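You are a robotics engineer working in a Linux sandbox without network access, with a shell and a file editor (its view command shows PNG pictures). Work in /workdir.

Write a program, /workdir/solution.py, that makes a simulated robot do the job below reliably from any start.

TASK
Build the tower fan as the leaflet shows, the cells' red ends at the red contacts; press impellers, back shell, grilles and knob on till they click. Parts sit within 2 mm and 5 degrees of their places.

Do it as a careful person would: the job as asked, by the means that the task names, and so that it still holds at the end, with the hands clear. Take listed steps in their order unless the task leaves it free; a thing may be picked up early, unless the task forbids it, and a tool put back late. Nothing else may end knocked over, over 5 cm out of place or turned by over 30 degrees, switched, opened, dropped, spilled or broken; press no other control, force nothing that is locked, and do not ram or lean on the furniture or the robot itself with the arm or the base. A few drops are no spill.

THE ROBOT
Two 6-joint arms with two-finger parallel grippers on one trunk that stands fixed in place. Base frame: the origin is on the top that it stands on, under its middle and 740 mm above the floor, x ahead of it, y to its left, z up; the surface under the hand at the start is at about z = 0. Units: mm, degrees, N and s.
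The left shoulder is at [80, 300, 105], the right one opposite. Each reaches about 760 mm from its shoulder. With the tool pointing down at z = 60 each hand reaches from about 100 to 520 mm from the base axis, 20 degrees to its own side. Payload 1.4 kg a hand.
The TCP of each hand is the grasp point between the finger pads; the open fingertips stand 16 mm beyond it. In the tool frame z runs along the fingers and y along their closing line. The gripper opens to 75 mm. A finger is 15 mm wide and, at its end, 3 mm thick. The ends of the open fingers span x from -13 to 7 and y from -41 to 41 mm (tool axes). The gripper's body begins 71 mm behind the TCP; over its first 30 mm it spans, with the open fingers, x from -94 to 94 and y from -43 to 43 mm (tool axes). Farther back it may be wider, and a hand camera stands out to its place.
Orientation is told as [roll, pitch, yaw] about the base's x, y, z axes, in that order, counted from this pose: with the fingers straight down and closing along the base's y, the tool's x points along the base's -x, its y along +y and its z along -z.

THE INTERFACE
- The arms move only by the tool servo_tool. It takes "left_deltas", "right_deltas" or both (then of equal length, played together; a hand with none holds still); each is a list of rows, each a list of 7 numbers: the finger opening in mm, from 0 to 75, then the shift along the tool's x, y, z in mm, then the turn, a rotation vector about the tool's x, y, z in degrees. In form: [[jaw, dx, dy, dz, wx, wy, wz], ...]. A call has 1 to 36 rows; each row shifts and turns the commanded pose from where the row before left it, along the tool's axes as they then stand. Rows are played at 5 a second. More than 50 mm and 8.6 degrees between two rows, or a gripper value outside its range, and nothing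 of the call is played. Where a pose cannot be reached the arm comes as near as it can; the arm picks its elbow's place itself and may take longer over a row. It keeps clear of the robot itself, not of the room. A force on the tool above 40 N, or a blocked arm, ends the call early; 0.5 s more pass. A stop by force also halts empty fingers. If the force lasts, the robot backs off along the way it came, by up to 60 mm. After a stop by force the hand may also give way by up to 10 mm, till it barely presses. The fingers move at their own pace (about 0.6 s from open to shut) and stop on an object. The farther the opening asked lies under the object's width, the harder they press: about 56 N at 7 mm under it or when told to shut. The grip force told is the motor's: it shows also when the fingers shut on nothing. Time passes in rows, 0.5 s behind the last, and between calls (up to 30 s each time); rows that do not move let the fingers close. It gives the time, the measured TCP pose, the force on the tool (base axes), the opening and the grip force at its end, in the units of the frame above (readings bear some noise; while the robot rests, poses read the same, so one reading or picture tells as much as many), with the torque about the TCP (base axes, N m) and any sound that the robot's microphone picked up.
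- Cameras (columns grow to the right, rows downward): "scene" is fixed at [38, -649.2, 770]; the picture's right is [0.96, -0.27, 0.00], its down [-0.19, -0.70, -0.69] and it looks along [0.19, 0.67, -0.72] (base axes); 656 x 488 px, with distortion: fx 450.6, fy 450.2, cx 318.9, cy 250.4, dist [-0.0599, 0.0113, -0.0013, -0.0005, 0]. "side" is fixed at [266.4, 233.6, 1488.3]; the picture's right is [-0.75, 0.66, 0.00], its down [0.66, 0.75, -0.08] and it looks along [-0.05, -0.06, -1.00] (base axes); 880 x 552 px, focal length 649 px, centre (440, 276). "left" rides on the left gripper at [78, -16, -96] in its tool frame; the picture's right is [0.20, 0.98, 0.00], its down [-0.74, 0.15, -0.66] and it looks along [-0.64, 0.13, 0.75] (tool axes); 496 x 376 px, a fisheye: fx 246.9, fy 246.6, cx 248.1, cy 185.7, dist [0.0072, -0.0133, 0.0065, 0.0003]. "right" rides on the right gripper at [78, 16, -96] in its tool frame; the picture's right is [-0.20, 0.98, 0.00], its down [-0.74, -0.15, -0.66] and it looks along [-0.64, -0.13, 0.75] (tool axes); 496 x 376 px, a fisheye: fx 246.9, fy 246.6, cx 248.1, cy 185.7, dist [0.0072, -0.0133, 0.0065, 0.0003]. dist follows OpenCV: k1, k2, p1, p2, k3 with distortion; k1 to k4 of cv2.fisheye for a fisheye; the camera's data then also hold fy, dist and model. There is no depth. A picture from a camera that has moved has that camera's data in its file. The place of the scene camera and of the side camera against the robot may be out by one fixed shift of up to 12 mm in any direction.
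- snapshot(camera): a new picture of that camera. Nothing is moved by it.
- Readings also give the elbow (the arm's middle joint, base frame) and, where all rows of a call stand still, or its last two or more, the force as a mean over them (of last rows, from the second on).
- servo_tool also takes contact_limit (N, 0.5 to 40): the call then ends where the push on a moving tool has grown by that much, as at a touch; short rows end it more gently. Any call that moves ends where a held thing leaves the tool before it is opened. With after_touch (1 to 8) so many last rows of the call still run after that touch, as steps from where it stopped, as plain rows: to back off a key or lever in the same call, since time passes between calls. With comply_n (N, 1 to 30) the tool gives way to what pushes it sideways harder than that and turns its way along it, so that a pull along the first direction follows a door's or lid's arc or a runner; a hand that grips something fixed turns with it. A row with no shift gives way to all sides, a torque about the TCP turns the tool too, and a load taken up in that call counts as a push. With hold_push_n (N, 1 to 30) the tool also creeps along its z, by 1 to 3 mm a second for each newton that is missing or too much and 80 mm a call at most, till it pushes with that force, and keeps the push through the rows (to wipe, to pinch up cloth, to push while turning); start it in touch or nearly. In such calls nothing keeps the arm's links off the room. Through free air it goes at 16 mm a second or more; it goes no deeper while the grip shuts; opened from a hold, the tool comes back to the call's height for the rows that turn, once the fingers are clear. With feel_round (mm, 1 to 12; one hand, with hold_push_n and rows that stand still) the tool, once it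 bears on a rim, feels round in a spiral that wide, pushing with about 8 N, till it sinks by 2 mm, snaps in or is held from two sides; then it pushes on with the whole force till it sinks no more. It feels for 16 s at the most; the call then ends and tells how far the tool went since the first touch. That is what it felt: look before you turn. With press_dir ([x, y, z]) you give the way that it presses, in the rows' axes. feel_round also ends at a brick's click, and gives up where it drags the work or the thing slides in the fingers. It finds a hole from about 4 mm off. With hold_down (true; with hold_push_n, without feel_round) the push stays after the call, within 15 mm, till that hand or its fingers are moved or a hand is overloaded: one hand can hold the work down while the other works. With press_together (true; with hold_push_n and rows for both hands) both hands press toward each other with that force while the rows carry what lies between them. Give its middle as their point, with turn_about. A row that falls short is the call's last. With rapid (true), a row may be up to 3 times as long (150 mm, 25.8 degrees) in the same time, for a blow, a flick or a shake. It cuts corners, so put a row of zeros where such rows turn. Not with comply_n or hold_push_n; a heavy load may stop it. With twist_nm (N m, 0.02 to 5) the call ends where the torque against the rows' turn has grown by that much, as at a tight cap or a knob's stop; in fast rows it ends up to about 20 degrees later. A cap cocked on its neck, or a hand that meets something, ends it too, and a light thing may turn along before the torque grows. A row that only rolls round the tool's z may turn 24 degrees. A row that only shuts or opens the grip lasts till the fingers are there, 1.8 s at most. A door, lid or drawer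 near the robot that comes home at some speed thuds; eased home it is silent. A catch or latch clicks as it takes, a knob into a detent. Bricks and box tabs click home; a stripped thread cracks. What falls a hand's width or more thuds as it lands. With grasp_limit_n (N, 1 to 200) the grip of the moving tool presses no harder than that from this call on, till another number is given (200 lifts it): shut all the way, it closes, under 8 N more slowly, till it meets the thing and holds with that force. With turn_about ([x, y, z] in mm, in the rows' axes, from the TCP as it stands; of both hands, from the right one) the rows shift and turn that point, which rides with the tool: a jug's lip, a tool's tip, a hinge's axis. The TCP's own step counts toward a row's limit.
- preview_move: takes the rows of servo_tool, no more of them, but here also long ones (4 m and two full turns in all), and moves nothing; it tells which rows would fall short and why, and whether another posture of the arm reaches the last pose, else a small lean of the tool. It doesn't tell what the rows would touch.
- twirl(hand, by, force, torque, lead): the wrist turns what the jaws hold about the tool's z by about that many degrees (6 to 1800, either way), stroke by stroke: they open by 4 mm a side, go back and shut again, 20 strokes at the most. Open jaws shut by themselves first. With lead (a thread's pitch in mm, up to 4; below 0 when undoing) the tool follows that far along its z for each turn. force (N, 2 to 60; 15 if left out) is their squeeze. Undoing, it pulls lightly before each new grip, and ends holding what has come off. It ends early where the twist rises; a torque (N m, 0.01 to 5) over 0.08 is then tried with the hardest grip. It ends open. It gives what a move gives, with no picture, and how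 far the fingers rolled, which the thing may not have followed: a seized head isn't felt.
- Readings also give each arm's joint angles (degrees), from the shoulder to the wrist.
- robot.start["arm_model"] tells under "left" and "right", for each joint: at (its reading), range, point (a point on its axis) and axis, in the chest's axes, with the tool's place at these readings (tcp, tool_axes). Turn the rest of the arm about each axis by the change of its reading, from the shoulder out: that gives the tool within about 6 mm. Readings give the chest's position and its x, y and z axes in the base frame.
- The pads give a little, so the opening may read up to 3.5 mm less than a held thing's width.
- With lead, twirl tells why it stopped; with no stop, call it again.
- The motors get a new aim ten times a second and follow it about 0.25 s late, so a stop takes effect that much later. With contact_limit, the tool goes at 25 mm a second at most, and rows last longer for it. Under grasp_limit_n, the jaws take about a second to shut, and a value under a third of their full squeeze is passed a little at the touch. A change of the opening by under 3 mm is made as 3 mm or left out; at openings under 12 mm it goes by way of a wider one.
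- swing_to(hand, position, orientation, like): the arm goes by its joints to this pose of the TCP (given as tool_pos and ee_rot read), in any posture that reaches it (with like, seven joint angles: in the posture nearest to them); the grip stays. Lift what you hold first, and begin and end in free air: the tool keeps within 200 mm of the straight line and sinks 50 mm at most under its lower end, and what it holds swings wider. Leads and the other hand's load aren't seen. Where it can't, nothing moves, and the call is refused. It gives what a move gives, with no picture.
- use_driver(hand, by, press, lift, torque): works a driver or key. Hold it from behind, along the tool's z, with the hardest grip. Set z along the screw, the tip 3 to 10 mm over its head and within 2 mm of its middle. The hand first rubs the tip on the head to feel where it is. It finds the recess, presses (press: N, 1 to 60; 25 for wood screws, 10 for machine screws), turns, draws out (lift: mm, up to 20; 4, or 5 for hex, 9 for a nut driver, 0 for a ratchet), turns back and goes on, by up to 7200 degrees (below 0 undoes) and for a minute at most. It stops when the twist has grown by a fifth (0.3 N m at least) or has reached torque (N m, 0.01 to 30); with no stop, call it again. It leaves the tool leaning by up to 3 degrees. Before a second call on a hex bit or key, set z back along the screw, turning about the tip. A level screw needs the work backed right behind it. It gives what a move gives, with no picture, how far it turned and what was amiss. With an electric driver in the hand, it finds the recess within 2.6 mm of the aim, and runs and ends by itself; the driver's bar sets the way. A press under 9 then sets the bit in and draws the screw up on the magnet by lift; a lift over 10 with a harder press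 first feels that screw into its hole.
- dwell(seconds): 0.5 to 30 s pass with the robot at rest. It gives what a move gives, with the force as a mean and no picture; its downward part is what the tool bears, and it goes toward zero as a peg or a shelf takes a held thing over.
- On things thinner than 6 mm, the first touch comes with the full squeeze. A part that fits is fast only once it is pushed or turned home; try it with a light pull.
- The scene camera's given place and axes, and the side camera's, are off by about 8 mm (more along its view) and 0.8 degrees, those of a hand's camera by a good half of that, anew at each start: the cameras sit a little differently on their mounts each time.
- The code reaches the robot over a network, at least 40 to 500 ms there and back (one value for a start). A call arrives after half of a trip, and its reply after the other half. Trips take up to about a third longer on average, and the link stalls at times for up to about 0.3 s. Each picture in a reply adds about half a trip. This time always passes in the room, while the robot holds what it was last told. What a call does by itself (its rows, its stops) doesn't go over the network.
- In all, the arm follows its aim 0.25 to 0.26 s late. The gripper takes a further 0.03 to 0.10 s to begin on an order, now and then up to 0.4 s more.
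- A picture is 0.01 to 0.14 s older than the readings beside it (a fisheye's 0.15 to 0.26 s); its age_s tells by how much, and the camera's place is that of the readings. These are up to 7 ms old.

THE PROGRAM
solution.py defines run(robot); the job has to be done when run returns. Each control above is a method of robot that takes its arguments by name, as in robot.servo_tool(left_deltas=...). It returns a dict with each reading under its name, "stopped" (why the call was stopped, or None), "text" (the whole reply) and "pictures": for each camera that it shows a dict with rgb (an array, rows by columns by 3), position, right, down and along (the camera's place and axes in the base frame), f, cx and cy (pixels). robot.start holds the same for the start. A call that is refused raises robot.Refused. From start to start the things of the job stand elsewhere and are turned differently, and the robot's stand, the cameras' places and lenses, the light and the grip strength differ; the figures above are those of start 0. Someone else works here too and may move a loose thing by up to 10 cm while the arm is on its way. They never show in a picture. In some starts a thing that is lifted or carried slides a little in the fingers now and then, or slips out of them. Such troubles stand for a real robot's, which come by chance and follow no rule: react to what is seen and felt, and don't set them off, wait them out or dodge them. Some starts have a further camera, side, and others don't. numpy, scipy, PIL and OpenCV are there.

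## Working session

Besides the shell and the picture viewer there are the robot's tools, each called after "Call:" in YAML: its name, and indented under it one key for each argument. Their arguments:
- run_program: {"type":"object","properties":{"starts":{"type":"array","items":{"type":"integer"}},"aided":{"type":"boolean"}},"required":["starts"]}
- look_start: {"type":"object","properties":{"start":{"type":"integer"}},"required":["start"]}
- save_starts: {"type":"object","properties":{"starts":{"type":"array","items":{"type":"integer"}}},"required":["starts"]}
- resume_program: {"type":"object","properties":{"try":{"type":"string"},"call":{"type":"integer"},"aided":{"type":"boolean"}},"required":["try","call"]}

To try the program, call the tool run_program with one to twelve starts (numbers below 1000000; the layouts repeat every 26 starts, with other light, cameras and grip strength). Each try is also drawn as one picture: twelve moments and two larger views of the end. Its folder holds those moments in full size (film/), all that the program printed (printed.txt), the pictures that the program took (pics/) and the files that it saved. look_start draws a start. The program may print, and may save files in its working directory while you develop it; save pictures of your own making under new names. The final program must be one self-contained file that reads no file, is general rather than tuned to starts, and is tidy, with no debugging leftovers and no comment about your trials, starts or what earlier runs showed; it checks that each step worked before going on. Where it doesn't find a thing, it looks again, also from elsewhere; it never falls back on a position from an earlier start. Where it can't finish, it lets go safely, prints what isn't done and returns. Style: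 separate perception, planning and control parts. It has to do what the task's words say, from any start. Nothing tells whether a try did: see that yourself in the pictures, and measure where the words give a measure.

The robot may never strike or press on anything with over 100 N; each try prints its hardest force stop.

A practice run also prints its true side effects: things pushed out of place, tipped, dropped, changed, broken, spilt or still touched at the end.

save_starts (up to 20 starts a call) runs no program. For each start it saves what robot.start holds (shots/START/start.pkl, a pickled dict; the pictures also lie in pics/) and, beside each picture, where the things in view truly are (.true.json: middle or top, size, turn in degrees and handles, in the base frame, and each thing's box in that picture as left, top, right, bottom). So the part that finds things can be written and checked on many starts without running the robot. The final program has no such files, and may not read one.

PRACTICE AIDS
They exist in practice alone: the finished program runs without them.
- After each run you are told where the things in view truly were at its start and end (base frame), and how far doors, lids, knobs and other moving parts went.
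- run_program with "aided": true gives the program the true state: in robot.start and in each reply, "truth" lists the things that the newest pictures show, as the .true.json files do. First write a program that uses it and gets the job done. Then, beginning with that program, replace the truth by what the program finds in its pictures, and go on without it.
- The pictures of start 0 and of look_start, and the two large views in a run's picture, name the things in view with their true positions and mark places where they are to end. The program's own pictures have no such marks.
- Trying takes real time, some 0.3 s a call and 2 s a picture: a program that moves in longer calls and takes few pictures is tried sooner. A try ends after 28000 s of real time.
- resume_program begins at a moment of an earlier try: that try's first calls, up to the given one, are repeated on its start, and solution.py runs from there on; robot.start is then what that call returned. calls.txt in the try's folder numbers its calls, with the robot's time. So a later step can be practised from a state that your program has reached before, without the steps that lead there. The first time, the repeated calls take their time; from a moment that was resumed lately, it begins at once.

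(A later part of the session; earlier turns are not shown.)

```bash
cd /workdir && cat src/d_shapes.py src/e_fit.py
```

```text
# ================================================== perception: shapes of the parts
#
# A part's frame lies in the middle of its underside, with z up. The front shell's lies in its top face, with x
# toward the round end. Each outline function takes the camera's place in that frame and a spacing of the points.
# A tube (inner radius, outer radius, low, high) is an upright solid that may hide edges.

SHELL_TOP = 25.0                                        # height of the front shell's top face above the table
SHELL_END, SHELL_HALF, SHELL_WALL = 153.55, 30.15, 2.75
WELLS, WELL_RADIUS, BAY_END = (-0.5, 61.5, 123.5), 25.55, -31.0
BOARD_X = -131.5
BACK_TOP, COLLAR_TOP = 37.4, 42.2
CELL_RADIUS = 8.75
YELLOW, LIME, LEAF, NAVY = (0.5, 0.5, -1), (0, 1, -0.4), (-1, 1, 0), (-0.7, 0, 0.7)
PALE, MINT, CRIMSON = (0, 0.3, 0.7), (-0.4, 0.7, 0.5), (0.7, -0.7, 0)

MOTOR_TUBES = [(19.2, 25.1, 0, 27.5), (19.2, 21.3, 27.5, 31.6), (-1, 12, 0, 24)]
DUCT_TUBES = [(21.5, 25.9, 0, 3), (18, 23.4, 3, 14), (16.9, 22.3, 14, 25.2)]
COLLAR_TUBES = [(23.1, 26.5, BACK_TOP, COLLAR_TOP)]
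BOARD_TUBES = [(-1, 9, 1, 14), (-1, 4.5, 14, 51)]


def ring(radius, z, spacing, tint, x=0.0, y=0.0):
    """A level circle, with the tint inside it or, for a radius below 0, outside."""
    return arc((x, y, z), abs(radius), spacing, tint, 0, math.copysign(360, radius))


def bearing(point):
    return math.atan2(point[1], point[0]) / RAD


def flanks(eye, radius, low, high, spacing, tint, foot=True):
    """The two sides of an upright cylinder, and the near part of its foot."""
    away = math.hypot(eye[0], eye[1])
    if away < radius * 1.15:
        return np.zeros((0, 9))
    heading, half = bearing(eye), math.acos(radius / away) / RAD
    first, last = (radius * rot((0, 0, heading + turn))[:2, 0] for turn in (-half, half))
    rows = [polyline([(*first, high), (*first, low)], spacing * 1.5, tint),
            polyline([(*last, low), (*last, high)], spacing * 1.5, tint)]
    if foot:
        rows.append(arc((0, 0, low), radius, spacing, tint, heading - half, heading + half))
    return np.vstack(rows)


def placed(frame, outline):
    return np.hstack([apply(frame, outline[:, :3]), outline[:, 3:6] @ frame[:3, :3].T, outline[:, 6:]])


def in_sight(outline, eye, tubes, frame=np.eye(4)):
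    """The outline without the points that tubes, which stand in the frame, hide from the eye."""
    points = apply(inv(frame), outline[:, :3])
    ray = apply(inv(frame), eye) - points
    nearest = -(points[:, :2] * ray[:, :2]).sum(1) / ((ray[:, :2] ** 2).sum(1) + 1e-9)
    hidden = np.zeros(len(points), bool)
    for inner, outer, low, high in tubes:
        first, last = np.sort(np.clip((np.array([[low], [high]]) - points[:, 2]) / (ray[:, 2] + 1e-9), 0, 1), 0)
        *ends, least = (norm(points[:, :2] + part[:, None] * ray[:, :2])
                        for part in (first, last, np.clip(nearest, first, last)))
        hidden |= (last > first + 1e-3) & (least < outer - 0.4) & (np.maximum(*ends) > inner + 0.4)
    return outline[~hidden]


def silhouette(eye, patches, spacing, tint):
    """The outer edge, as the eye sees it, of a small body that is made of flat patches."""
    ahead = patches.mean((0, 1)) - eye
    scale, right = 5 * norm(ahead), np.cross(ahead, (0.01, 0, 1))
    axes = np.array([right, np.cross(ahead, right), ahead])
    axes /= norm(axes)[:, None]
    seen = (patches - eye) @ axes.T
    depth = np.zeros((260, 260), np.float32)
    for corners, far in zip(np.rint((seen[..., :2] / seen[..., 2:] * scale + 130) * 16), seen[..., 2].mean(1)):
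        cv2.fillConvexPoly(depth, corners.astype(np.int32), float(far), shift=4)
    edge = max(cv2.findContours((depth > 0).astype(np.uint8), cv2.RETR_EXTERNAL, cv2.CHAIN_APPROX_NONE)[0], key=len)
    edge, before, after = (np.roll(edge[:, 0], shift, 0)[::max(1, round(3 * spacing))] for shift in (0, 4, -4))
    smooth = ((before - edge) * (after - edge)).sum(1) < -0.8 * norm(before - edge) * norm(after - edge)
    points = np.hstack([(edge - 130) / scale, np.ones((len(edge), 1))]) * depth[edge[:, 1], edge[:, 0], None]
    along = (after - before) / (norm(after - before)[:, None] + 1e-9)
    return edge_rows(points @ axes + eye, along @ axes[:2], tint)[smooth]


def shell_rim(z, spacing, tint):
    end, half = -SHELL_END, SHELL_HALF
    return np.vstack([polyline([(WELLS[2], half, z), (end + 3, half, z)], spacing, tint),
                      polyline([(end, half - 3, z), (end, 3 - half, z)], spacing, tint),
                      polyline([(end + 3, -half, z), (WELLS[2], -half, z)], spacing, tint),
                      arc((WELLS[2], 0, z), half, spacing, tint, -90, 90)])


def front_outline(eye, spacing, wells=WELLS):
    end, half = SHELL_WALL - SHELL_END, SHELL_HALF - SHELL_WALL
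    bay = polyline([(BAY_END, -half, 0), (end, -half, 0), (end, half, 0), (BAY_END, half, 0), (BAY_END, -half, 0)],
                   spacing * 1.5, BLUE)
    return np.vstack([shell_rim(0, spacing * 1.5, BLUE), bay] + [ring(-WELL_RADIUS, 0, spacing, BLUE, x) for x in wells])


def back_outline(eye, spacing, collars=WELLS):
    foot = shell_rim(0, spacing * 1.5, NAVY)
    facing = ((eye - foot[:, :3]) * foot[:, [4, 3, 5]] * (1, -1, 0)).sum(1) > 0.1 * norm(eye - foot[:, :3])
    outline = np.vstack([shell_rim(BACK_TOP, spacing * 1.5, BLUE), foot[facing],
                         ring(-4.8, BACK_TOP, spacing / 2, BLUE, BOARD_X)]
                        + [ring(-23.1, COLLAR_TOP, spacing, BLUE, x) for x in collars])
    for x in WELLS:
        outline = in_sight(outline, eye, COLLAR_TUBES, flat(x, 0))
    return outline


def motor_outline(eye, spacing):
    shoulder = [arc((0, 0, 27.5), 25.1, spacing, PALE, bearing(eye) + turn, bearing(eye) + turn + 65)
                for turn in (75, -140)]
    outline = np.vstack([ring(-19.2, 31.6, spacing, PALE), flanks(eye, 25.1, 0, 27.5, spacing, PALE)] + shoulder)
    return in_sight(outline, eye, MOTOR_TUBES)


def duct_outline(eye, spacing):
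    skirt = arc((0, 0, 2.95), 25.9, spacing * 1.5, MINT, bearing(eye) - 90, bearing(eye) + 90)
    return np.vstack([ring(-16.87, 25.2, spacing, MINT), ring(22.26, 25.2, spacing, MINT), skirt])


def grille_outline(eye, spacing):
    return np.vstack([ring(29.23, 11.2, spacing, PALE), ring(-26.2, 11.2, spacing * 1.5, PALE),
                      flanks(eye, 29.23, 0, 11.2, spacing * 1.5, PALE)])


def knob_outline(eye, spacing):
    return np.vstack([ring(11.07, 13.75, spacing / 1.5, PALE), flanks(eye, 11.07, 0, 13.75, spacing / 1.5, PALE)])


def impeller_patches():
    """A conical hub with a dome, and seven helical blades."""
    def surface(radius, angle, z):
        grid = np.stack(np.broadcast_arrays(radius * np.cos(angle * RAD), radius * np.sin(angle * RAD), z), -1)
        return np.stack([grid[:-1, :-1], grid[:-1, 1:], grid[1:, 1:], grid[1:, :-1]], 2).reshape(-1, 4, 3)

    hub = np.array([[14.45, 0], [8.7, 11.35], [7.5, 13.05], [4.35, 14.3], [0, 14.75]])
    rise = np.linspace(0, 1, 4)
    radius = 7.7 + np.array([[0], [0.5], [1]]) * (11.1 - 2.35 * rise)
    blades = [surface(radius, 360 / 7 * blade + 54.5 * (rise - 0.5) + face / radius / RAD, 12.9 * rise - 0.4)
              for blade in range(7) for face in (-0.83, 0.83)]
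    return np.vstack([surface(hub[:, :1], np.arange(0, 361, 22.5), hub[:, 1:])] + blades)


IMPELLER_PATCHES = impeller_patches()


def impeller_outline(eye, spacing):
    return silhouette(eye, IMPELLER_PATCHES, spacing, YELLOW)


CELL_AXIS = pose((0, 0, 8.6), (0, -90, 0))              # its z points to the red end, which lies toward -x


def cell_outline(eye, spacing):
    eye = apply(inv(CELL_AXIS), eye)

    def hoop(z, far_side, way, tint):
        middle = bearing(eye) + 180 * far_side
        return arc((0, 0, z), CELL_RADIUS, spacing / 1.5, tint, middle - 65 * way, middle + 65 * way)

    ends = [hoop(z, eye[2] / z > 1, 1 if eye[2] > z else -1, tint) for z, tint in ((-31.7, LIME), (31.6, CRIMSON))]
    return placed(CELL_AXIS, np.vstack([flanks(eye, CELL_RADIUS, -30.5, 23.3, spacing, LIME, False),
                                        hoop(24.3, False, 1, CRIMSON)] + ends))


def board_outline(eye, spacing):
    edge = polyline([(-15, -23, 0.9), (15, -23, 0.9), (15, 23, 0.9), (-15, 23, 0.9), (-15, -23, 0.9)], spacing, LEAF)
    holes = [ring(-2.3, 0.9, spacing / 1.5, LEAF, 0, y) for y in (-17, 17)]
    return in_sight(np.vstack([edge] + holes), eye, BOARD_TUBES)


@dataclass(frozen=True, eq=False)
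class Kind:
    name: str
    outline: Callable
    colour: str
    period: float                                       # a turn by this angle leaves it the same; 0 if it is round
    bodies: list                                        # upright cylinders (x, y, radius, height) that fill it


def in_line(half_length, radius, height):
    return [(x, 0, radius, height) for x in np.linspace(radius - half_length, half_length - radius, 9)]


MOTOR = Kind('motor', motor_outline, 'pale', 0, [(0, 0, 25, 31.6)])
IMPELLER = Kind('impeller', impeller_outline, 'yellow', 360 / 7, [(0, 0, 18.7, 14.7)])
DUCT = Kind('duct', duct_outline, 'pale', 0, [(0, 0, 26, 3), (0, 0, 23.5, 25.5)])
CELL = Kind('cell', cell_outline, 'lime', 360, in_line(32.5, CELL_RADIUS, 17.3))
BOARD = Kind('board', board_outline, 'leaf', 180, [(0, -10, 17, 3), (0, 10, 17, 3), (0, 0, 8, 14), (0, 0, 3.5, 51)])
BACK = Kind('back shell', back_outline, 'blue', 360, in_line(SHELL_END + 3, 31.5, COLLAR_TOP))
GRILLE = Kind('grille', grille_outline, 'pale', 0, [(0, 0, 29.3, 11.8)])
KNOB = Kind('knob', knob_outline, 'pale', 0, [(0, 0, 11.2, 15)])
KIT = {MOTOR: 3, IMPELLER: 3, DUCT: 3, CELL: 2, BOARD: 1, BACK: 1, GRILLE: 3, KNOB: 1}


# ============================================================ perception: fitting

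class Fit:
    """A thing's pose in the camera's frame, and how well the picture bears it out."""

    def __init__(self, seen_at, information, matched, shown, total):
        self.seen_at, self.information, self.matched = seen_at, information, matched
        self.support = matched / max(shown, 1)
        self.shown = shown / max(total, 1)


def outline_for(outline_of, seen_at, coarseness=1.0):
    eye = inv(seen_at)[:3, 3]
    return outline_of(eye, coarseness * max(1.0, norm(eye) / 120))


def fit_outline(picture, outline_of, expected, spread, reaches, hidden=None, start=None, coarseness=1.0):
    """Fits a thing that is expected at a pose in the camera's frame, give or take a twist of the size spread.

    Blur moves all edges a little toward their darker sides; that shift is fitted along with the pose.
    """
    hidden = picture.hidden if hidden is None else hidden
    seen_at = expected if start is None else start
    prior = np.diag(1 / np.square([*spread, 0.15]))
    for count, reach in enumerate(reaches):
        if count % 3 == 0:
            outline = outline_for(outline_of, seen_at, coarseness)
        offset, strength, slope = match_outline(picture, outline, seen_at, reach, hidden)
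        slope = np.hstack([slope, np.ones((len(slope), 1))])
        pull, step = prior @ np.append(twist_of(inv(seen_at) @ expected), 0), np.zeros(7)
        for _ in range(2):
            weight = 0.25 * edge_weights(offset - slope @ step, strength, reach)
            information = slope.T @ (slope * weight[:, None])
            step = np.linalg.solve(information + prior, slope.T @ (weight * offset) + pull)
        seen_at = moved(seen_at, step[:6])
    matched = np.sum((abs(offset - slope @ step) < 0.85) & (strength > 2.5))
    shared = information[6, :6]
    information = information[:6, :6] - np.outer(shared, shared) / (information[6, 6] + prior[6, 6])
    return Fit(seen_at, information, matched, len(offset), len(outline))


def closing_in(reach):
    """Search widths in pixels, from reach down to the finest."""
    return [max(2, round(reach * 0.72 ** step)) for step in range(3 + round(math.log(reach / 2) / 0.33))]


def seek(picture, outline_of, seen_at, reach, hidden):
    """Shifts a pose across the view, by up to reach pixels, till its outline lies on edges. Gives a score, too."""
    outline = placed(seen_at, outline_for(outline_of, seen_at, 2.0))
    pixels = picture.project(outline[:, :3])
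    along = picture.project(outline[:, :3] + 0.01 * outline[:, 3:6]) - pixels
    across = 2 * along[:, ::-1] * (1, -1) / (norm(along)[:, None] + 1e-9)
    steps = 2.0 * np.arange(-math.ceil(reach / 2), math.ceil(reach / 2) + 1)
    shifts = np.stack(np.meshgrid(steps, steps), -1).reshape(-1, 1, 2)
    change = (picture.sample(pixels + shifts + across) - picture.sample(pixels + shifts - across)) * outline[:, 6:]
    scores = (np.clip(change.sum(2) / 20, -0.5, 1) * (picture.lookup(hidden, pixels + shifts) == 0)).mean(1)
    middle = outline[:, :3].mean(0)
    there = picture.rays(picture.project(middle) + shifts[scores.argmax(), 0]) * norm(middle)
    return scores.max(), pose(there - middle) @ seen_at


# A finger's corners, with y counted outward from its pad: the tip, then up its outer edge, and up its back edge.
FINGER_FRONT = np.array([[4.8, 0, 16.2], [6.4, 1.8, 13.6], [7.0, 6.4, -13.5], [7.4, 23.2, -54.6], [4.5, 23.4, -61.8]])
FINGER_BACK = np.array([[-56.0, 1.7, -43.4], [-8.2, -0.4, 14.1], [4.8, 0, 16.2]])


def finger(corners, jaw, side):
    return (corners + (0, jaw / 2, 0)) * (1, side, 1)


def finger_outline(jaw):
    edges = [FINGER_FRONT, FINGER_BACK] if jaw > 60 else [FINGER_FRONT]
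    return np.vstack([polyline(finger(corners, jaw, side), 2, np.multiply(RED, side))
                      for side in (-1, 1) for corners in edges])


def hide_hand(picture, mount):
    """Marks what the hand itself covers in the picture."""
    tool = inv(mount)
    for side in (-1, 1):
        tip = np.vstack([FINGER_FRONT[:3], FINGER_BACK[1:], (-31, 0, -16)])
        root = np.vstack([FINGER_FRONT[2:], (-31, 0, -16), (-80, 0, -68), (-60, 20, -68), (8, 23, -68), (8, 0, -68)])
        for corners in (tip, root):
            picture.cover(picture.hidden, apply(tool, finger(corners, picture.jaw, side)), 2)
    plate = [(x, y, z) for x, z in ((7, -69), (7, -95), (-40, -69)) for y in np.linspace(-52, 52, 5)]
    picture.cover(picture.hidden, apply(tool, plate), 3)


def fit_mount(pictures, nominal):
    """Where the camera sits on the tool, from the fingers' outlines. Gives the pose and its information matrix."""
    prior = np.diag(1 / np.square([4, 4, 7, 0.5, 0.5, 0.5]))
    best = (-1, nominal, prior)
    for depth in (0, -8, 8):
        mount = moved(nominal, (0, 0, depth, 0, 0, 0))
        for reach in [20] + closing_in(20):
            information, pull, matched = prior.copy(), prior @ twist_of(inv(mount) @ nominal), 0
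            for picture in pictures:
                offset, strength, slope = match_outline(picture, finger_outline(picture.jaw), inv(mount), reach,
                                                        picture.hidden)
                weight = edge_weights(offset, strength, reach) * 0.1 / len(pictures)
                slope = -slope @ adjoint(mount)
                information += slope.T @ (slope * weight[:, None])
                pull += slope.T @ (weight * offset)
                matched += np.sum((abs(offset) < 0.7) & (strength > 2.5))
            mount = moved(mount, np.linalg.solve(information, pull))
        best = max(best, (matched, mount, information), key=lambda found: found[0])
    return best[1:]
```

```bash
cd /workdir && cat src/f_rig.py src/g_find.py
```

```text
# ======================================================= perception: self-calibration

class Rig:
    """Turns an arm's readings into true poses of its tool and camera.

    Its unknowns are, six each: the joints' offsets, their play, and small errors in the poses of the arm's base,
    of the fingers on the wrist, and of the camera on the tool.
    """
    EXPECTED = np.array([0, 0.7, 0, 0, 0, 0] + [0.15, 0.05, 0.02, 0.06, 0.12, 0.09] + [0, 0, -2, 0, -0.9, 0]
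                        + [1, 0.4, -2.9, 0, 0, 0] + [0] * 6)
    SPREAD = np.array([1, 1, 1, 3, 3, 3] + [0.03] * 6 + [15, 15, 6, 0.3, 0.3, 0.2] + [1, 1, 1.5, 0.3, 0.3, 0.1] + [4] * 6)

    def __init__(self, side, home):
        """The readings of the TCP's place are nearly true at the joint angles home."""
        self.side = side
        self.values = self.EXPECTED.copy()
        self.seen_mount = flat(78, -16 * side, -96, 90 - 11.6 * side) @ pose(turn=(-41, 0, 0))
        self.adjust(0)
        at_home = adjoint(inv(forward(side, home)))[:3] @ self.camera_slope(home, np.zeros(6))
        at_home[:, 24:] = 0
        self.prior = np.diag(1 / self.SPREAD ** 2) + at_home.T @ at_home / 1.5 ** 2

    def learn_mount(self, pictures):
        self.seen_mount, self.prior[24:, 24:] = fit_mount(pictures, self.seen_mount)
        self.adjust(0)

    def adjust(self, change):
        self.values = self.values + change
        self.offset, self.play = self.values[:6], self.values[6:12]
        foot = pose(ARM_BASE * (1, self.side, 1))
        self.base = moved(foot, self.values[12:18]) @ inv(foot)
        self.fingers = moved(np.eye(4), self.values[18:24])
        self.mount = moved(self.seen_mount, self.values[24:])

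    def angles(self, q, way):
        """The links' angles, for readings q and the way (-1 to 1) that each joint last turned."""
        return q + self.offset - self.play * way

    def tool(self, angles):
        return self.base @ forward(self.side, angles) @ self.fingers

    def solve(self, tool):
        return inverse(self.side, inv(self.base) @ tool @ inv(self.fingers))

    def camera(self, q, way):
        return self.tool(self.angles(q, way)) @ self.mount

    def camera_slope(self, q, way):
        """The camera's twist, in the base frame, for a unit of each unknown."""
        angles = self.angles(q, way)
        joints, tool = jacobian(self.side, angles, np.zeros(3)), self.tool(angles)
        return np.hstack([joints, -joints * way, adjoint(pose(ARM_BASE * (1, self.side, 1))), adjoint(tool),
                          adjoint(tool @ self.mount)])


def calibrate(rigs, places, sightings, rounds):
    """Adjusts the rigs, and the level poses of the things in places, to the sightings (view, thing, fit)."""
    size = len(Rig.SPREAD)
    first = {rig: size * n for n, rig in enumerate(rigs)}
    first.update({thing: size * len(rigs) + 3 * n for n, thing in enumerate(places)})
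    total = size * len(rigs) + 3 * len(places)
    floor = np.diag(np.square([0.25] * 3 + [0.12] * 3))
    for count in range(rounds):
        information, pull = np.eye(total) * 1e-3, np.zeros(total)
        for rig in rigs:
            own = slice(first[rig], first[rig] + size)
            information[own, own] = rig.prior
            pull[own] = rig.prior @ (Rig.EXPECTED - rig.values)
        slopes = {view: (view.camera, view.rig.camera_slope(view.q, view.way)) for view in {s[0] for s in sightings}}
        for view, thing, fit in sightings:
            camera, slope = slopes[view]
            seen = camera @ fit.seen_at
            miss = twist_of(inv(seen) @ places[thing])
            slope = np.hstack([adjoint(inv(seen)) @ slope, -np.eye(6)[:, [0, 1, 5]]])
            weight = np.linalg.solve(np.eye(6) + fit.information @ floor, fit.information)
            weight /= 1 + miss @ weight @ miss / (12 * 8.0 ** max(0, rounds - count - 2))
            own = np.r_[first[view.rig]:first[view.rig] + size, first[thing]:first[thing] + 3]
            information[np.ix_(own, own)] += slope.T @ weight @ slope
            pull[own] += slope.T @ weight @ miss
        change = np.linalg.solve(information, pull)
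        for rig in rigs:
            rig.adjust(change[first[rig]:first[rig] + size])
        for thing in places:
            x, y, yaw = change[first[thing]:first[thing] + 3]
            places[thing] = places[thing] @ flat(x, y, 0, yaw)


class View:
    """A picture, with the readings of the arm that took it."""

    def __init__(self, picture, rig, q, way):
        self.picture, self.rig, self.q, self.way = picture, rig, q, way

    @property
    def camera(self):
        return self.rig.camera(self.q, self.way)

    def on_level(self, pixels, z):
        """The points at the height z that show at these pixels."""
        camera = self.camera
        rays = self.picture.rays(pixels) @ camera[:3, :3].T
        return camera[:3, 3] + rays * ((z - camera[2, 3]) / np.minimum(rays[..., 2:], -0.05))


# ===================================================== perception: finding the parts

CRADLE_HEIGHT = 8.0                                     # a cell may lie in a cradle


@functools.lru_cache(24)
def colour_masks(picture):
    """Which pixels have the table's colour, and which that of some part."""
    light = np.log(picture.rgb + 8)
    tone = np.stack([light[..., 1], light[..., 1] - light[..., 0], light[..., 2] - light[..., 1]], -1)
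    brown = (picture.hidden == 0) & (abs(tone[..., 1] + 0.15) < 0.15) & (abs(tone[..., 2] + 0.2) < 0.14)
    table = np.median(tone[brown][::7], 0) if brown.sum() > 3000 else np.array([4.65, -0.13, -0.15])
    bright, green, blue = (tone - table).transpose(2, 0, 1)
    return {'table': (abs(bright) < 0.45) & (abs(green) < 0.1) & (abs(blue) < 0.11),
            'pale': (bright > 0.22) & (blue > 0.02) & (blue < 0.4) & (green > 0) & (green < 0.35),
            'dark': (bright < -0.28) & (abs(green - 0.1) < 0.2) & (blue < 0.4),
            'yellow': (blue < -0.4) & (green < 0.12) & (green > -0.35),
            'lime': (blue < -0.17) & (green > 0.14) & (bright > 0.15),
            'leaf': (green > 0.35) & (blue < 0.05) & (bright < 0.4),
            'blue': green + blue > 0.7}


def from_above(view, colour, places):
    """Which of the places show the colour, and which are in plain sight."""
    points = apply(inv(view.camera), places)
    pixels = view.picture.project(points)
    plain = (view.picture.lookup(view.picture.hidden, pixels) == 0) & (points[..., 2] > 0)
    return view.picture.lookup(colour_masks(view.picture)[colour], pixels) & plain, plain


def grid(centre, half, cell, z):
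    steps = cell * np.arange(-round(half / cell), round(half / cell) + 1)
    return np.stack(np.broadcast_arrays(centre[0] + steps[:, None], centre[1] + steps, z), -1)


def spread_over(values, kernel):
    return cv2.filter2D(values.astype(np.float32), -1, kernel.astype(np.float32), borderType=cv2.BORDER_CONSTANT)


def blue_bars(view):
    """Rough poses of the blue bars of a shell's size in a view, the likeliest first."""
    places, patch = grid(view.camera[:2, 3], 450, 6, 30), grid((0, 0), SHELL_END + 30, 6, 0)
    blue, plain = from_above(view, 'blue', places)
    if blue.sum() < 70:
        return []
    yaws, scores = np.arange(0, 180, 6), []
    for yaw in yaws:
        along, across, _ = abs(patch @ rot((0, 0, yaw))).transpose(2, 0, 1)
        inside, around = (along < SHELL_END) & (across < SHELL_HALF), (along < SHELL_END + 25) & (across < 50)
        scores.append(spread_over(blue, 2.7 * inside - around) - spread_over(plain, 0.7 * inside))
    best, which = np.max(scores, 0), np.argmax(scores, 0)
    bars = []
    while len(bars) < 2 and best.max() > 60:
        at = np.unravel_index(best.argmax(), best.shape)
        bars.append(flat(*places[at][:2], 0, yaws[which[at]]))
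        local = apply(inv(bars[-1]), places)
        best[(abs(local[..., 0]) < 2 * SHELL_END) & (abs(local[..., 1]) < 55)] = 0
    return bars


def fit_bar(view, outline_of, guesses, spread=(25, 15, 12, 3, 3, 5)):
    """The best fit of a shell's outline, starting from each of some rough poses."""
    world = inv(view.camera)
    rough = [fit_outline(view.picture, outline_of, world @ guess, spread, (14, 11, 8, 6, 4, 3), coarseness=3)
             for guess in guesses]
    best = max(rough, key=lambda fit: fit.matched * fit.support)
    return fit_outline(view.picture, outline_of, best.seen_at, spread, (6, 4, 3, 2))


def find_shell(views, outline_of, z, taken=None):
    """A shell's rough pose, from views that may be out by some degrees, or None. It isn't near the pose taken."""
    found = []
    for view in sorted(views, key=lambda view: -colour_masks(view.picture)['blue'].sum()):
        for bar in blue_bars(view):
            if taken is not None and abs((inv(taken) @ bar)[1, 3]) < 45:
                continue
            fit = fit_bar(view, outline_of, [bar @ flat(x, 0, z, yaw) for yaw in (0, 180) for x in (0, -30, 30)])
            if fit.support > 0.8 and fit.shown > 0.3:
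                found.append((fit.shown * fit.support ** 8, levelled(view.camera @ fit.seen_at, z)))
                if fit.support > 0.92 and fit.shown > 0.5:
                    return found[-1][1]
    return max(found, key=lambda item: item[0])[1] if found else None


def sight_front_shell(view, shell, widely):
    """A fit of the empty front shell near its known pose, or None."""
    shifts = itertools.product((0, -25, 25), (0, -20, 20)) if widely else [(0, 0)]
    fit = fit_bar(view, front_outline, [shell @ flat(x, y) for x, y in shifts])
    near = norm((view.camera @ fit.seen_at - shell)[:3, 3]) < (45 if widely else 15)
    return fit if near and fit.support > 0.72 and fit.shown > 0.2 else None


def levelled(frame, z):
    return flat(frame[0, 3], frame[1, 3], z, yaw_of(frame))


def sight(view, kind, guess, doubt, yaws=(0,), hidden=None):
    """The best fit of a part that lies level, within doubt mm of the guess and turned by one of the yaws."""
    picture, world = view.picture, inv(view.camera)
    hidden = picture.hidden if hidden is None else hidden
    if kind is BACK:
        return fit_bar(view, kind.outline, [guess], (doubt, doubt, 3, 1, 1, 3))
    reach = doubt * picture.focal[0] / norm((world @ guess)[:3, 3])
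    starts = sorted((seek(picture, kind.outline, world @ guess @ flat(0, 0, 0, yaw), reach, hidden) for yaw in yaws),
                    key=lambda start: -start[0])
    fits = [fit_outline(picture, kind.outline, world @ levelled(view.camera @ start, guess[2, 3]),
                        (doubt, doubt, 1 + doubt / 6, 0.4, 0.4, 8), (5, 4, 3, 2, 2), hidden, start)
            for _, start in starts[:2]]
    return max(fits, key=lambda fit: fit.support)


def blobs(view, colour, inner, outer, z, least):
    """Places where a ring or spot of the colour, with these radii and at that height, stands out."""
    places = grid(view.camera[:2, 3], 340, 3.5, z)
    (coloured, plain), (table, _) = from_above(view, colour, places), from_above(view, 'table', places)
    radius = norm(grid((0, 0), outer + 30, 3.5, 0))
    within, around, beyond = (radius >= inner) & (radius <= outer), abs(radius - outer - 14) < 4, radius > outer + 16

    def share(mask, kernel):
        return spread_over(mask, kernel) / (spread_over(plain, kernel) + 0.05 * kernel.sum())

    likely = (spread_over(plain, within) > 0.6 * within.sum()) & (share(table, beyond) > 0.15)
    score = cv2.GaussianBlur((share(coloured, within) - 1.2 * share(coloured, around)) * likely, (0, 0), 0.7)
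    return places[(score > least) & (score >= cv2.dilate(score, (radius < outer + 6).astype(np.uint8))), :2]


# Kinds that look alike from afar, and the inner radius, outer radius, height and least contrast of their spot.
SPOTS = [((MOTOR, DUCT, GRILLE), 14, 25, 22, 0.17), ((KNOB,), 0, 11, 12, 0.5), ((IMPELLER,), 0, 16, 7, 0.35),
         ((CELL,), 0, 16, 12, 0.25), ((BOARD,), 0, 20, 1, 0.2)]


def detect(view, kinds):
    """The small parts of these kinds that a view shows plainly, as (kind, pose, merit)."""
    found = []
    for alike, *spot in SPOTS:
        if not set(alike) & set(kinds):
            continue
        for x, y in blobs(view, alike[0].colour, *spot):
            tries = [(kind, sight(view, kind, flat(x, y, CRADLE_HEIGHT / 2 * (kind is CELL)), 12,
                                  np.arange(0, kind.period or 1, 10))) for kind in alike]
            kind, fit = max(tries, key=lambda tried: tried[1].support)
            seen = view.camera @ fit.seen_at
            if kind in kinds and fit.support > 0.7 and fit.shown > 0.6 and abs(seen[2, 3]) < 12 and tilt_of(seen) < 3:
                found.append((kind, seen, fit.support ** 3 * fit.shown * 200 / norm(fit.seen_at[:3, 3])))
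    return found
```

```bash
cd /workdir && cat src/h_world.py src/k_plan.py
```

```text
# ===================================================== perception: the model of the room

MAP_CELL = 8.0
MAP = np.stack(np.broadcast_arrays(np.arange(-300, 900, MAP_CELL)[:, None], np.arange(-960, 960, MAP_CELL), 0.0), -1)
LEAFLET_HALF, LEAFLET_TOP, LEAFLET_LEAN = 214, 270, 31  # it faces the robot and leans away from it
WALL_GAP = 14.0                                         # between the table's edge and a wall

# A post (x, y, radius, top) is an upright cylinder on the table. These are the feet of the mast and the arms.
FIXTURES = np.array([(0, 0, 56, 57), (0, 0, 34, 116)]
                    + [(ARM_BASE[0], side * ARM_BASE[1] + y, 45, 59) for side in (-1, 1) for y in range(-72, 73, 24)])


@dataclass(eq=False)
class Part:
    """A part, with its pose on the table or, once it is built in, in the front shell's frame."""
    kind: Kind
    pose: np.ndarray
    merit: float = 1.0
    failed: list = field(default_factory=list)          # grasps that did not work where it lies


def bodies_at(posts, frame):
    """Posts moved to a level frame."""
    return [(*apply(frame, (x, y, 0))[:2], radius, top + frame[2, 3]) for x, y, radius, top in posts]


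def overlap(first, second):
    a, b = (np.array(bodies_at(part.kind.bodies, part.pose)) for part in (first, second))
    return (a[:, None, 2] + b[:, 2] - norm(a[:, None, :2] - b[:, :2])).max()


def map_index(points):
    at = np.clip(np.rint((np.asarray(points)[..., :2] - MAP[0, 0, :2]) / MAP_CELL), 0, np.array(MAP.shape[:2]) - 1)
    return at[..., 0].astype(int), at[..., 1].astype(int)


def distance_from(mask):
    return MAP_CELL * cv2.distanceTransform((~mask).astype(np.uint8), cv2.DIST_L2, 5)


def corner_distance(first, second):
    """The distance from a body, given those from two of its faces; below 0 inside."""
    return np.hypot(np.maximum(first, 0), np.maximum(second, 0)) + np.minimum(np.maximum(first, second), 0)


def in_view(picture, camera, places):
    """How well, from 0 to 1, a camera at a pose shows each of the places."""
    points = apply(inv(camera), places)
    return np.clip((370 - norm(points)) / 120, 0, 1) * (picture.lookup(picture.hidden, picture.project(points)) == 0)


class World:
    """What is known of the table and the things on it."""

    def __init__(self):
        self.shell = None
        self.loose, self.built = [], []
        self.views = []
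        self.table = self.edges = self.leaflet = self.clutter = None
        self.doubt = np.ones(MAP.shape[:2])             # how well a part may lie unseen at each place

    def draw_map(self):
        """Maps the bare table and its edges, the leaflet, and dark low things such as the cells' cradle."""
        table, pale, dark, seen = sums = np.zeros((4, *MAP.shape[:2]))
        for view in self.views:
            masks = [from_above(view, colour, MAP) for colour in ('table', 'pale', 'dark')]
            sums += np.minimum(1, 300 / norm(MAP - view.camera[:3, 3])) ** 3 * [*(mask for mask, _ in masks), masks[0][1]]
        self.table = table > 0.5 * pale + 0.05
        plain = table > 0.45 * seen + 0.02
        xs, ys = MAP[plain.sum(1) > 30, 0, 0], MAP[0, plain.sum(0) > 30, 1]
        self.edges = np.array([[xs[0], ys[0]], [xs[-1], ys[-1]]])
        ahead, aside, _ = grid((0, 0), LEAFLET_HALF + 40, MAP_CELL, 0).transpose(2, 0, 1)
        inside, near = (ahead >= 0) & (abs(aside) < LEAFLET_HALF), abs(ahead + 1) < 32
        score = spread_over((table - pale) / (seen + 0.02), near * (1.0 - 2 * inside))
        score[MAP[..., 0] > self.edges[1, 0] - 60] = 0
        self.leaflet = MAP[np.unravel_index(score.argmax(), score.shape)][:2] - (MAP_CELL / 2, 0)
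        low = (dark > 0.7 * seen) & (self.inside(MAP) > 15) & (MAP[..., 0] > ARM_BASE[0] + 50)
        low &= (abs(apply(inv(self.shell), MAP)) > (SHELL_END + 30, 45, 99)).any(2)
        low = cv2.morphologyEx(low.astype(np.uint8), cv2.MORPH_OPEN, np.ones((3, 3), np.uint8)) > 0
        self.clutter = [(x, y, 0.7 * MAP_CELL, CRADLE_HEIGHT + 3) for x, y, _ in MAP[low]]

    def from_leaflet(self, points):
        x, y, z = np.moveaxis(points, -1, 0)
        front = (self.leaflet[0] - x) * math.cos(LEAFLET_LEAN * RAD) + z * math.sin(LEAFLET_LEAN * RAD)
        return corner_distance(front, abs(y - self.leaflet[1]) - LEAFLET_HALF)

    def headroom(self, points):
        """How far each point is from the leaflet, and from walls at the table's far edge and sides."""
        to_walls = np.minimum((self.edges[1] - points[:, :2]).min(1), points[:, 1] - self.edges[0, 1]) + WALL_GAP
        return np.minimum(to_walls, corner_distance(self.from_leaflet(points), points[:, 2] - LEAFLET_TOP))

    def inside(self, places):
        """How far each place is from the table's edges and the leaflet; below 0 beyond them."""
        to_edges = np.minimum(places[..., :2] - self.edges[0], self.edges[1] - places[..., :2]).min(-1)
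        return np.minimum(to_edges, self.from_leaflet(places))

    def take_stock(self, view):
        """Takes in the small parts that a view shows, and forgets those in whose place it shows bare table."""
        for part in list(self.loose):
            spots = apply(part.pose, [(x + radius * 0.6 * math.cos(angle), y + radius * 0.6 * math.sin(angle), top / 2)
                                      for x, y, radius, top in part.kind.bodies for angle in range(6)])
            if from_above(view, 'table', spots)[0].mean() > 0.9 and in_view(view.picture, view.camera, spots).min() > 0.9:
                self.lose(part, part.pose)
        self.doubt *= 1 - 0.8 * in_view(view.picture, view.camera, MAP)
        for found in detect(view, KIT):
            self.note(*found)
        self.weed_out()

    def lose(self, part, frame):
        """Takes in that a part is somewhere round a frame, or farther off."""
        self.loose = [other for other in self.loose if other is not part]
        self.doubt += 0.1 + 3 * (norm(MAP - frame[:3, 3]) < 140)

    def note(self, kind, seen, merit):
        """Takes in that a part was seen at a pose, and gives the part."""
        for part in self.loose:
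            if part.kind is kind and norm((part.pose - seen)[:2, 3]) < 17:
                if merit > part.merit / 2:
                    part.pose = levelled(seen, lying_height(kind, seen))
                part.merit += merit
                return part
        self.loose.append(Part(kind, levelled(seen, lying_height(kind, seen)), merit))
        return self.loose[-1]

    def weed_out(self):
        """Forgets parts that lie off the table, or where another one or the front shell is."""
        kept = [Part(BACK, self.shell)]
        for part in sorted(self.loose, key=lambda part: -part.merit * (0.3 if part.kind is KNOB else 1)):
            if self.inside(part.pose[:3, 3]) > -5 and all(overlap(part, other) < 12 for other in kept):
                kept.append(part)
        self.loose = kept[1:]

    def of_kind(self, kind):
        return [part for part in self.loose if part.kind is kind]

    def posts(self, without=None):
        """All low things on the table."""
        rows = self.clutter + bodies_at(in_line(SHELL_END + 3, 32, 0) + in_line(SHELL_END + 26, 38, -15), self.shell)
        for part in self.built:
            rows += bodies_at(part.kind.bodies, self.shell @ part.pose)
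        for part in self.loose:
            rows += bodies_at(part.kind.bodies, part.pose) if part is not without else []
        return np.array(rows)


def lying_height(kind, seen):
    return CRADLE_HEIGHT if kind is CELL and seen[2, 3] > CRADLE_HEIGHT / 2 else 0.0


def sight_part(view, part, doubt):
    """A fit of a loose part near its known pose, or None if it isn't plainly seen there."""
    middle = apply(inv(view.camera), part.pose[:3, 3])
    if part.kind is not BACK and view.picture.lookup(view.picture.hidden, view.picture.project(middle)):
        return None
    fit = sight(view, part.kind, part.pose, doubt, (0, -17, 17) if part.kind is IMPELLER else (0,))
    return fit if fit.support > 0.72 and fit.shown > (0.25 if part.kind is BACK else 0.6) else None


def locate(view, part, doubt):
    """The level pose of a loose part as a close view shows it, or None."""
    eye, fits = view.camera[:3, 3], []
    for z in (0, CRADLE_HEIGHT) if part.kind is CELL else (0,):
        fit = sight_part(view, Part(part.kind, levelled(part.pose, z)), doubt)
        if fit:
            seen = view.camera @ fit.seen_at
            there = flat(*eye + (seen[:3, 3] - eye) * (z - eye[2]) / (seen[2, 3] - eye[2]), yaw_of(seen))
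            fits.append(fit_outline(view.picture, part.kind.outline, inv(view.camera) @ there, (3, 3, 1, 0.4, 0.4, 3),
                                    (4, 3, 2, 2)))
    if not fits:
        return None
    seen = view.camera @ max(fits, key=lambda fit: fit.matched).seen_at
    return levelled(seen, seen[2, 3])


def calibrate_on_parts(world, rigs, sightings):
    """Refines the rigs, the shell's pose and the parts' poses together; sightings are those of the shell."""
    marks = [part for part in world.loose if part.kind is not CELL]
    sightings = sightings + [(view, part, fit) for view in world.views for part in marks
                             if norm(part.pose[:3, 3] - view.camera[:3, 3]) < 340
                             for fit in [sight_part(view, part, 8)] if fit]
    places = {'shell': world.shell, **{part: part.pose for part in marks}}
    calibrate(rigs, places, sightings, 5)
    world.shell = places['shell']
    for part in marks:
        part.pose = places[part]


def assembly_outline(built):
    """The outline function of the front shell with the parts that are built into it."""
    def free_of(kind):
        return [x for x in WELLS if not any(p.kind is kind and abs(p.pose[0, 3] - x) < 20 for p in built)]

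    def own(part, outline_of, eye, spacing):
        return placed(part.pose, outline_of(apply(inv(part.pose), eye), spacing))

    def outline(eye, spacing):
        back = [part for part in built if part.kind is BACK]
        if back:
            shown = [part for part in built if part.kind is GRILLE]
            rows = [own(back[0], functools.partial(back_outline, collars=free_of(GRILLE)), eye, spacing)]
        else:
            shown = [part for part in built if part.kind in (DUCT, BOARD)
                     or part.kind is MOTOR and any(abs(part.pose[0, 3] - x) < 20 for x in free_of(DUCT))]
            rows = [front_outline(eye, spacing, free_of(MOTOR))]
        rows = np.vstack(rows + [own(part, part.kind.outline, eye, spacing) for part in shown])
        rows = rows[rows[:, 2] > -4]
        for part in built:
            if not back or part.kind is GRILLE:
                for x, y, radius, top in part.kind.bodies:
                    rows = in_sight(rows, eye, [(-1, radius - 0.3, 0.5, top - 0.8)], part.pose @ flat(x, y))
        return rows

    return outline


def hiding(picture, kind, seen_at):
    """What the hand and a held part cover in a picture."""
    hidden = picture.hidden.copy()
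    rims = [ring(radius, z, 4, ANY, x, y)[:, :3] for x, y, radius, top in kind.bodies for z in (0, top)]
    for piece in np.array_split(np.arange(len(rims)), 1 + 4 * (kind is BACK)):
        picture.cover(hidden, apply(seen_at, np.vstack(rims[max(0, piece[0] - 2):piece[-1] + 1])), 3)
    return hidden


# ============================================================== planning: motions

def between(start, end, step=5.0):
    count = max(1, math.ceil(abs(end - start).max() / step))
    return [start + (end - start) * part / count for part in range(1, count + 1)]


def raised(tool, height):
    return pose((0, 0, height)) @ tool


def foot_of(rig):
    return ARM_BASE[:2] * (1, rig.side)


def leaning(rig, tool, lean):
    """The pose with the fingers leaning away from the arm's base."""
    away = tool[:2, 3] - foot_of(rig)
    out = tool.copy()
    out[:3, :3] = rot(np.array([away[1], -away[0], 0]) / norm(away) * lean) @ tool[:3, :3]
    return out


def reach(rig, tool, margin=3.0):
    """Link angles for a pose of the tool, or None if they come too near the joints' ends."""
    angles = rig.solve(tool)
    return angles if angles is not None and joint_margin(angles - rig.offset) >= margin else None


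def stance(rig, tool, margin=3.0):
    """Link angles that bring the TCP to its place, with the tool leaning outward no more than it must."""
    for lean in range(0, 66, 2):
        angles = reach(rig, leaning(rig, tool, lean), margin)
        if angles is not None:
            return angles
    return None


def straight(rig, start, end, step):
    """Link angles along a straight way between two poses of the tool."""
    twist = twist_of(inv(start) @ end)
    count = max(1, math.ceil(norm(twist[:3]) / step))
    path = [stance(rig, moved(start, twist * part / count), 1.5) for part in range(1, count + 1)]
    if any(angles is None for angles in path):
        raise Trouble('a straight move is out of reach')
    return path


def lifted(rig, angles, height):
    """The angles with the shoulder turned back till the TCP is at least so high."""
    angles = angles.copy()
    for _ in range(3):
        tool = rig.tool(angles)
        if tool[2, 3] > height - 1:
            break
        angles[1] -= (height - tool[2, 3]) / max(norm(tool[:2, 3] - foot_of(rig)) - SHOULDER, 150) / RAD
    return angles


def balls(points, radius):
    """Rows (x, y, z, radius)."""
    points = np.array(points, float)
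    return np.hstack([points, np.broadcast_to(radius, len(points))[:, None]])


def carried(frame, rows):
    return balls(apply(frame, rows[:, :3]), rows[:, 3])


MAST = balls(np.linspace((0, 0, 80), (-164, 0, 547), 16), 27)


@functools.lru_cache(64)
def hand_balls(side, jaw):
    """Balls that fill a hand, in the tool's frame; without the fingers if jaw is None."""
    rows = [balls([(x, y, z) for x in (-96, -46, 4) for y in (-42, 0, 42) for z in (-71, -125)], 0),
            balls([(85, -17 * side, -106), (-44, 0, -140)], (19, 33))]
    if jaw is not None:
        front = np.array([[5, 2, 17], [7, 4.3, 0], [7, 6.5, -14], [7, 15, -35], [7, 24, -58]])
        back = np.array([[-8, 1, 16], [-20, 1, 0], [-32, 1, -14], [-49, 8, -35], [-66, 20, -62]])
        rows += [balls(finger(np.vstack([front, back, (front + back) / 2]), jaw, way), 0) for way in (-1, 1)]
    return np.vstack(rows)


def load_balls(kind, held):
    """Points round the underside of a held part, in the tool's frame."""
    rims = np.vstack([ring(radius, 0, 1.05 * radius, ANY, x, y)[:, :3] for x, y, radius, _ in kind.bodies])
    return balls(apply(held, rims), 0)


def link_balls(side, q):
    """Balls that fill the upper arm, those that fill the rest up to the wrist, and the tool's pose."""
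    (_, shoulder, elbow, knuckle, wrist, _), axes, tool = chain(side, q)
    crest = elbow + 0.24 * (knuckle - elbow) @ rot(76 * axes[1])
    return (balls(np.linspace(shoulder, elbow, 6), (53, 45, 45, 45, 45, 50)),
            balls([*np.linspace(crest, knuckle, 5), wrist, wrist + 62 * side * axes[4]], (42, 36, 36, 36, 42, 35, 40)), tool)


def gap_to_posts(rows, posts):
    aside = norm(rows[:, None, :2] - posts[:, :2]) - posts[:, 2]
    return (corner_distance(aside, rows[:, 2:3] - posts[:, 3]) - rows[:, 3:]).min(initial=99)


def gap_to_balls(rows, others):
    return (norm(rows[:, None, :3] - others[:, :3]) - rows[:, 3:] - others[:, 3]).min()


FOLDED = np.array([-12.0, 112, 80])                     # shoulder, elbow and wrist with the hand drawn in
TRAVEL_HEIGHT = 58.0                                    # over the tallest loose part


def parking(world, side):
    """Joint readings with the arm folded, and swung outward as far as there is room, and the balls that fill it."""
    for swing in range(-60, 1, 10):
        q = np.array([swing, *FOLDED, 90, 0])
        *links, tool = link_balls(side, q)
        rows = np.vstack([*links, carried(tool, hand_balls(side, 75))])
        if (world.headroom(rows[:, :3]) - rows[:, 3]).min() > 40:
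            break
    return q, rows


class Space:
    """The room that an arm has while the other one is parked."""

    def __init__(self, world, rig, without=None):
        self.world, self.rig = world, rig
        self.posts = world.posts(without)
        self.robot = np.vstack([MAST, parking(world, -rig.side)[1]])

    def room(self, angles, hand):
        """How far the arm stays from anything, with the balls hand in its tool's frame; below 0 if it is inside.

        The robot keeps clear of itself by its readings, so that is how its own parts are placed here.
        """
        rig = self.rig
        upper, rest, tool = link_balls(rig.side, angles - rig.offset)
        rows = carried(tool, hand)
        own = min(gap_to_balls(rows, upper), gap_to_posts(rows, FIXTURES), gap_to_balls(np.vstack([rows, rest]), self.robot))
        *links, tool = link_balls(rig.side, angles)
        rows = np.vstack([carried(rig.base @ tool @ rig.fingers, hand), carried(rig.base, np.vstack(links)[2:])])
        near = self.posts[norm(self.posts[:, :2] - tool[:2, 3]) < 230]
        return min(own - 3, gap_to_posts(rows[rows[:, 2] < 110], near), (self.world.headroom(rows[:, :3]) - rows[:, 3]).min() - 6)


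def route(space, start, goal, hand):
    """A path of link angles from start to goal that keeps the arm, with the balls hand, clear of things."""
    def room(path):
        return min(space.room(angles, hand) for angles in path)

    def drawn_in(angles, share):
        return np.concatenate([angles[:1], angles[1:4] + share * (FOLDED - angles[1:4]), angles[4:]])

    enough, best = min(16, room([start]) - 1, room([goal]) - 1), (-np.inf, None)
    for share, extra in itertools.product((0, 0.4, 0.8), (0, 25, 50, 80)):
        height = TRAVEL_HEIGHT + hand[:, 2].max() + extra
        corners = [lifted(space.rig, drawn_in(angles, share), height) for angles in (start, goal)]
        path = [lifted(space.rig, angles, height) for angles in between(*corners, 6)]
        path = between(start, corners[0]) + path + between(corners[1], goal, 4)
        best = max(best, (room(path), path), key=lambda found: found[0])
        if best[0] >= enough:
            break
    return best[1]


def shell_views(world, rig):
    """Link angles for a few close views of the front shell, from different sides."""
    along = np.clip(apply(inv(world.shell), (*foot_of(rig), 0))[0], -100, 100)
    for spin, shift, height in ((70, 60, 115), (20, 0, 100), (-40, 60, 105), (-85, 0, 100)):
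        away = apply(world.shell, (along + shift * rig.side, 0, 0))[:2] - foot_of(rig)
        place = foot_of(rig) + away * min(1, 440 / norm(away))
        yield stance(rig, flat(*place, height, bearing(away) + spin * rig.side) @ DOWN)


def best_view(world, rigs):
    """The rig and link angles for the view that shows most of what is in doubt."""
    places, best = MAP[::2, ::2], (-1, None, None)
    doubt = world.doubt[::2, ::2] * (world.inside(places) > 10) * (norm(places[..., None, :2] - FIXTURES[:, :2]).min(2) > 55)
    for rig in rigs:
        space, picture = Space(world, rig), next(view.picture for view in reversed(world.views) if view.rig is rig)
        for heading, away, spin in itertools.product(range(-120, 121, 20), (200, 300, 400, 500), (-100, -50, 0, 50, 100)):
            angles = stance(rig, flat(*foot_of(rig), 125, heading) @ flat(away, 0, 0, spin) @ DOWN, 6)
            if angles is not None and space.room(angles, hand_balls(rig.side, 0)) > 25:
                gain = (doubt * in_view(picture, rig.tool(angles) @ rig.mount, places)).sum()
                best = max(best, (gain, rig, angles), key=lambda found: found[0])
    return best[1:]
```

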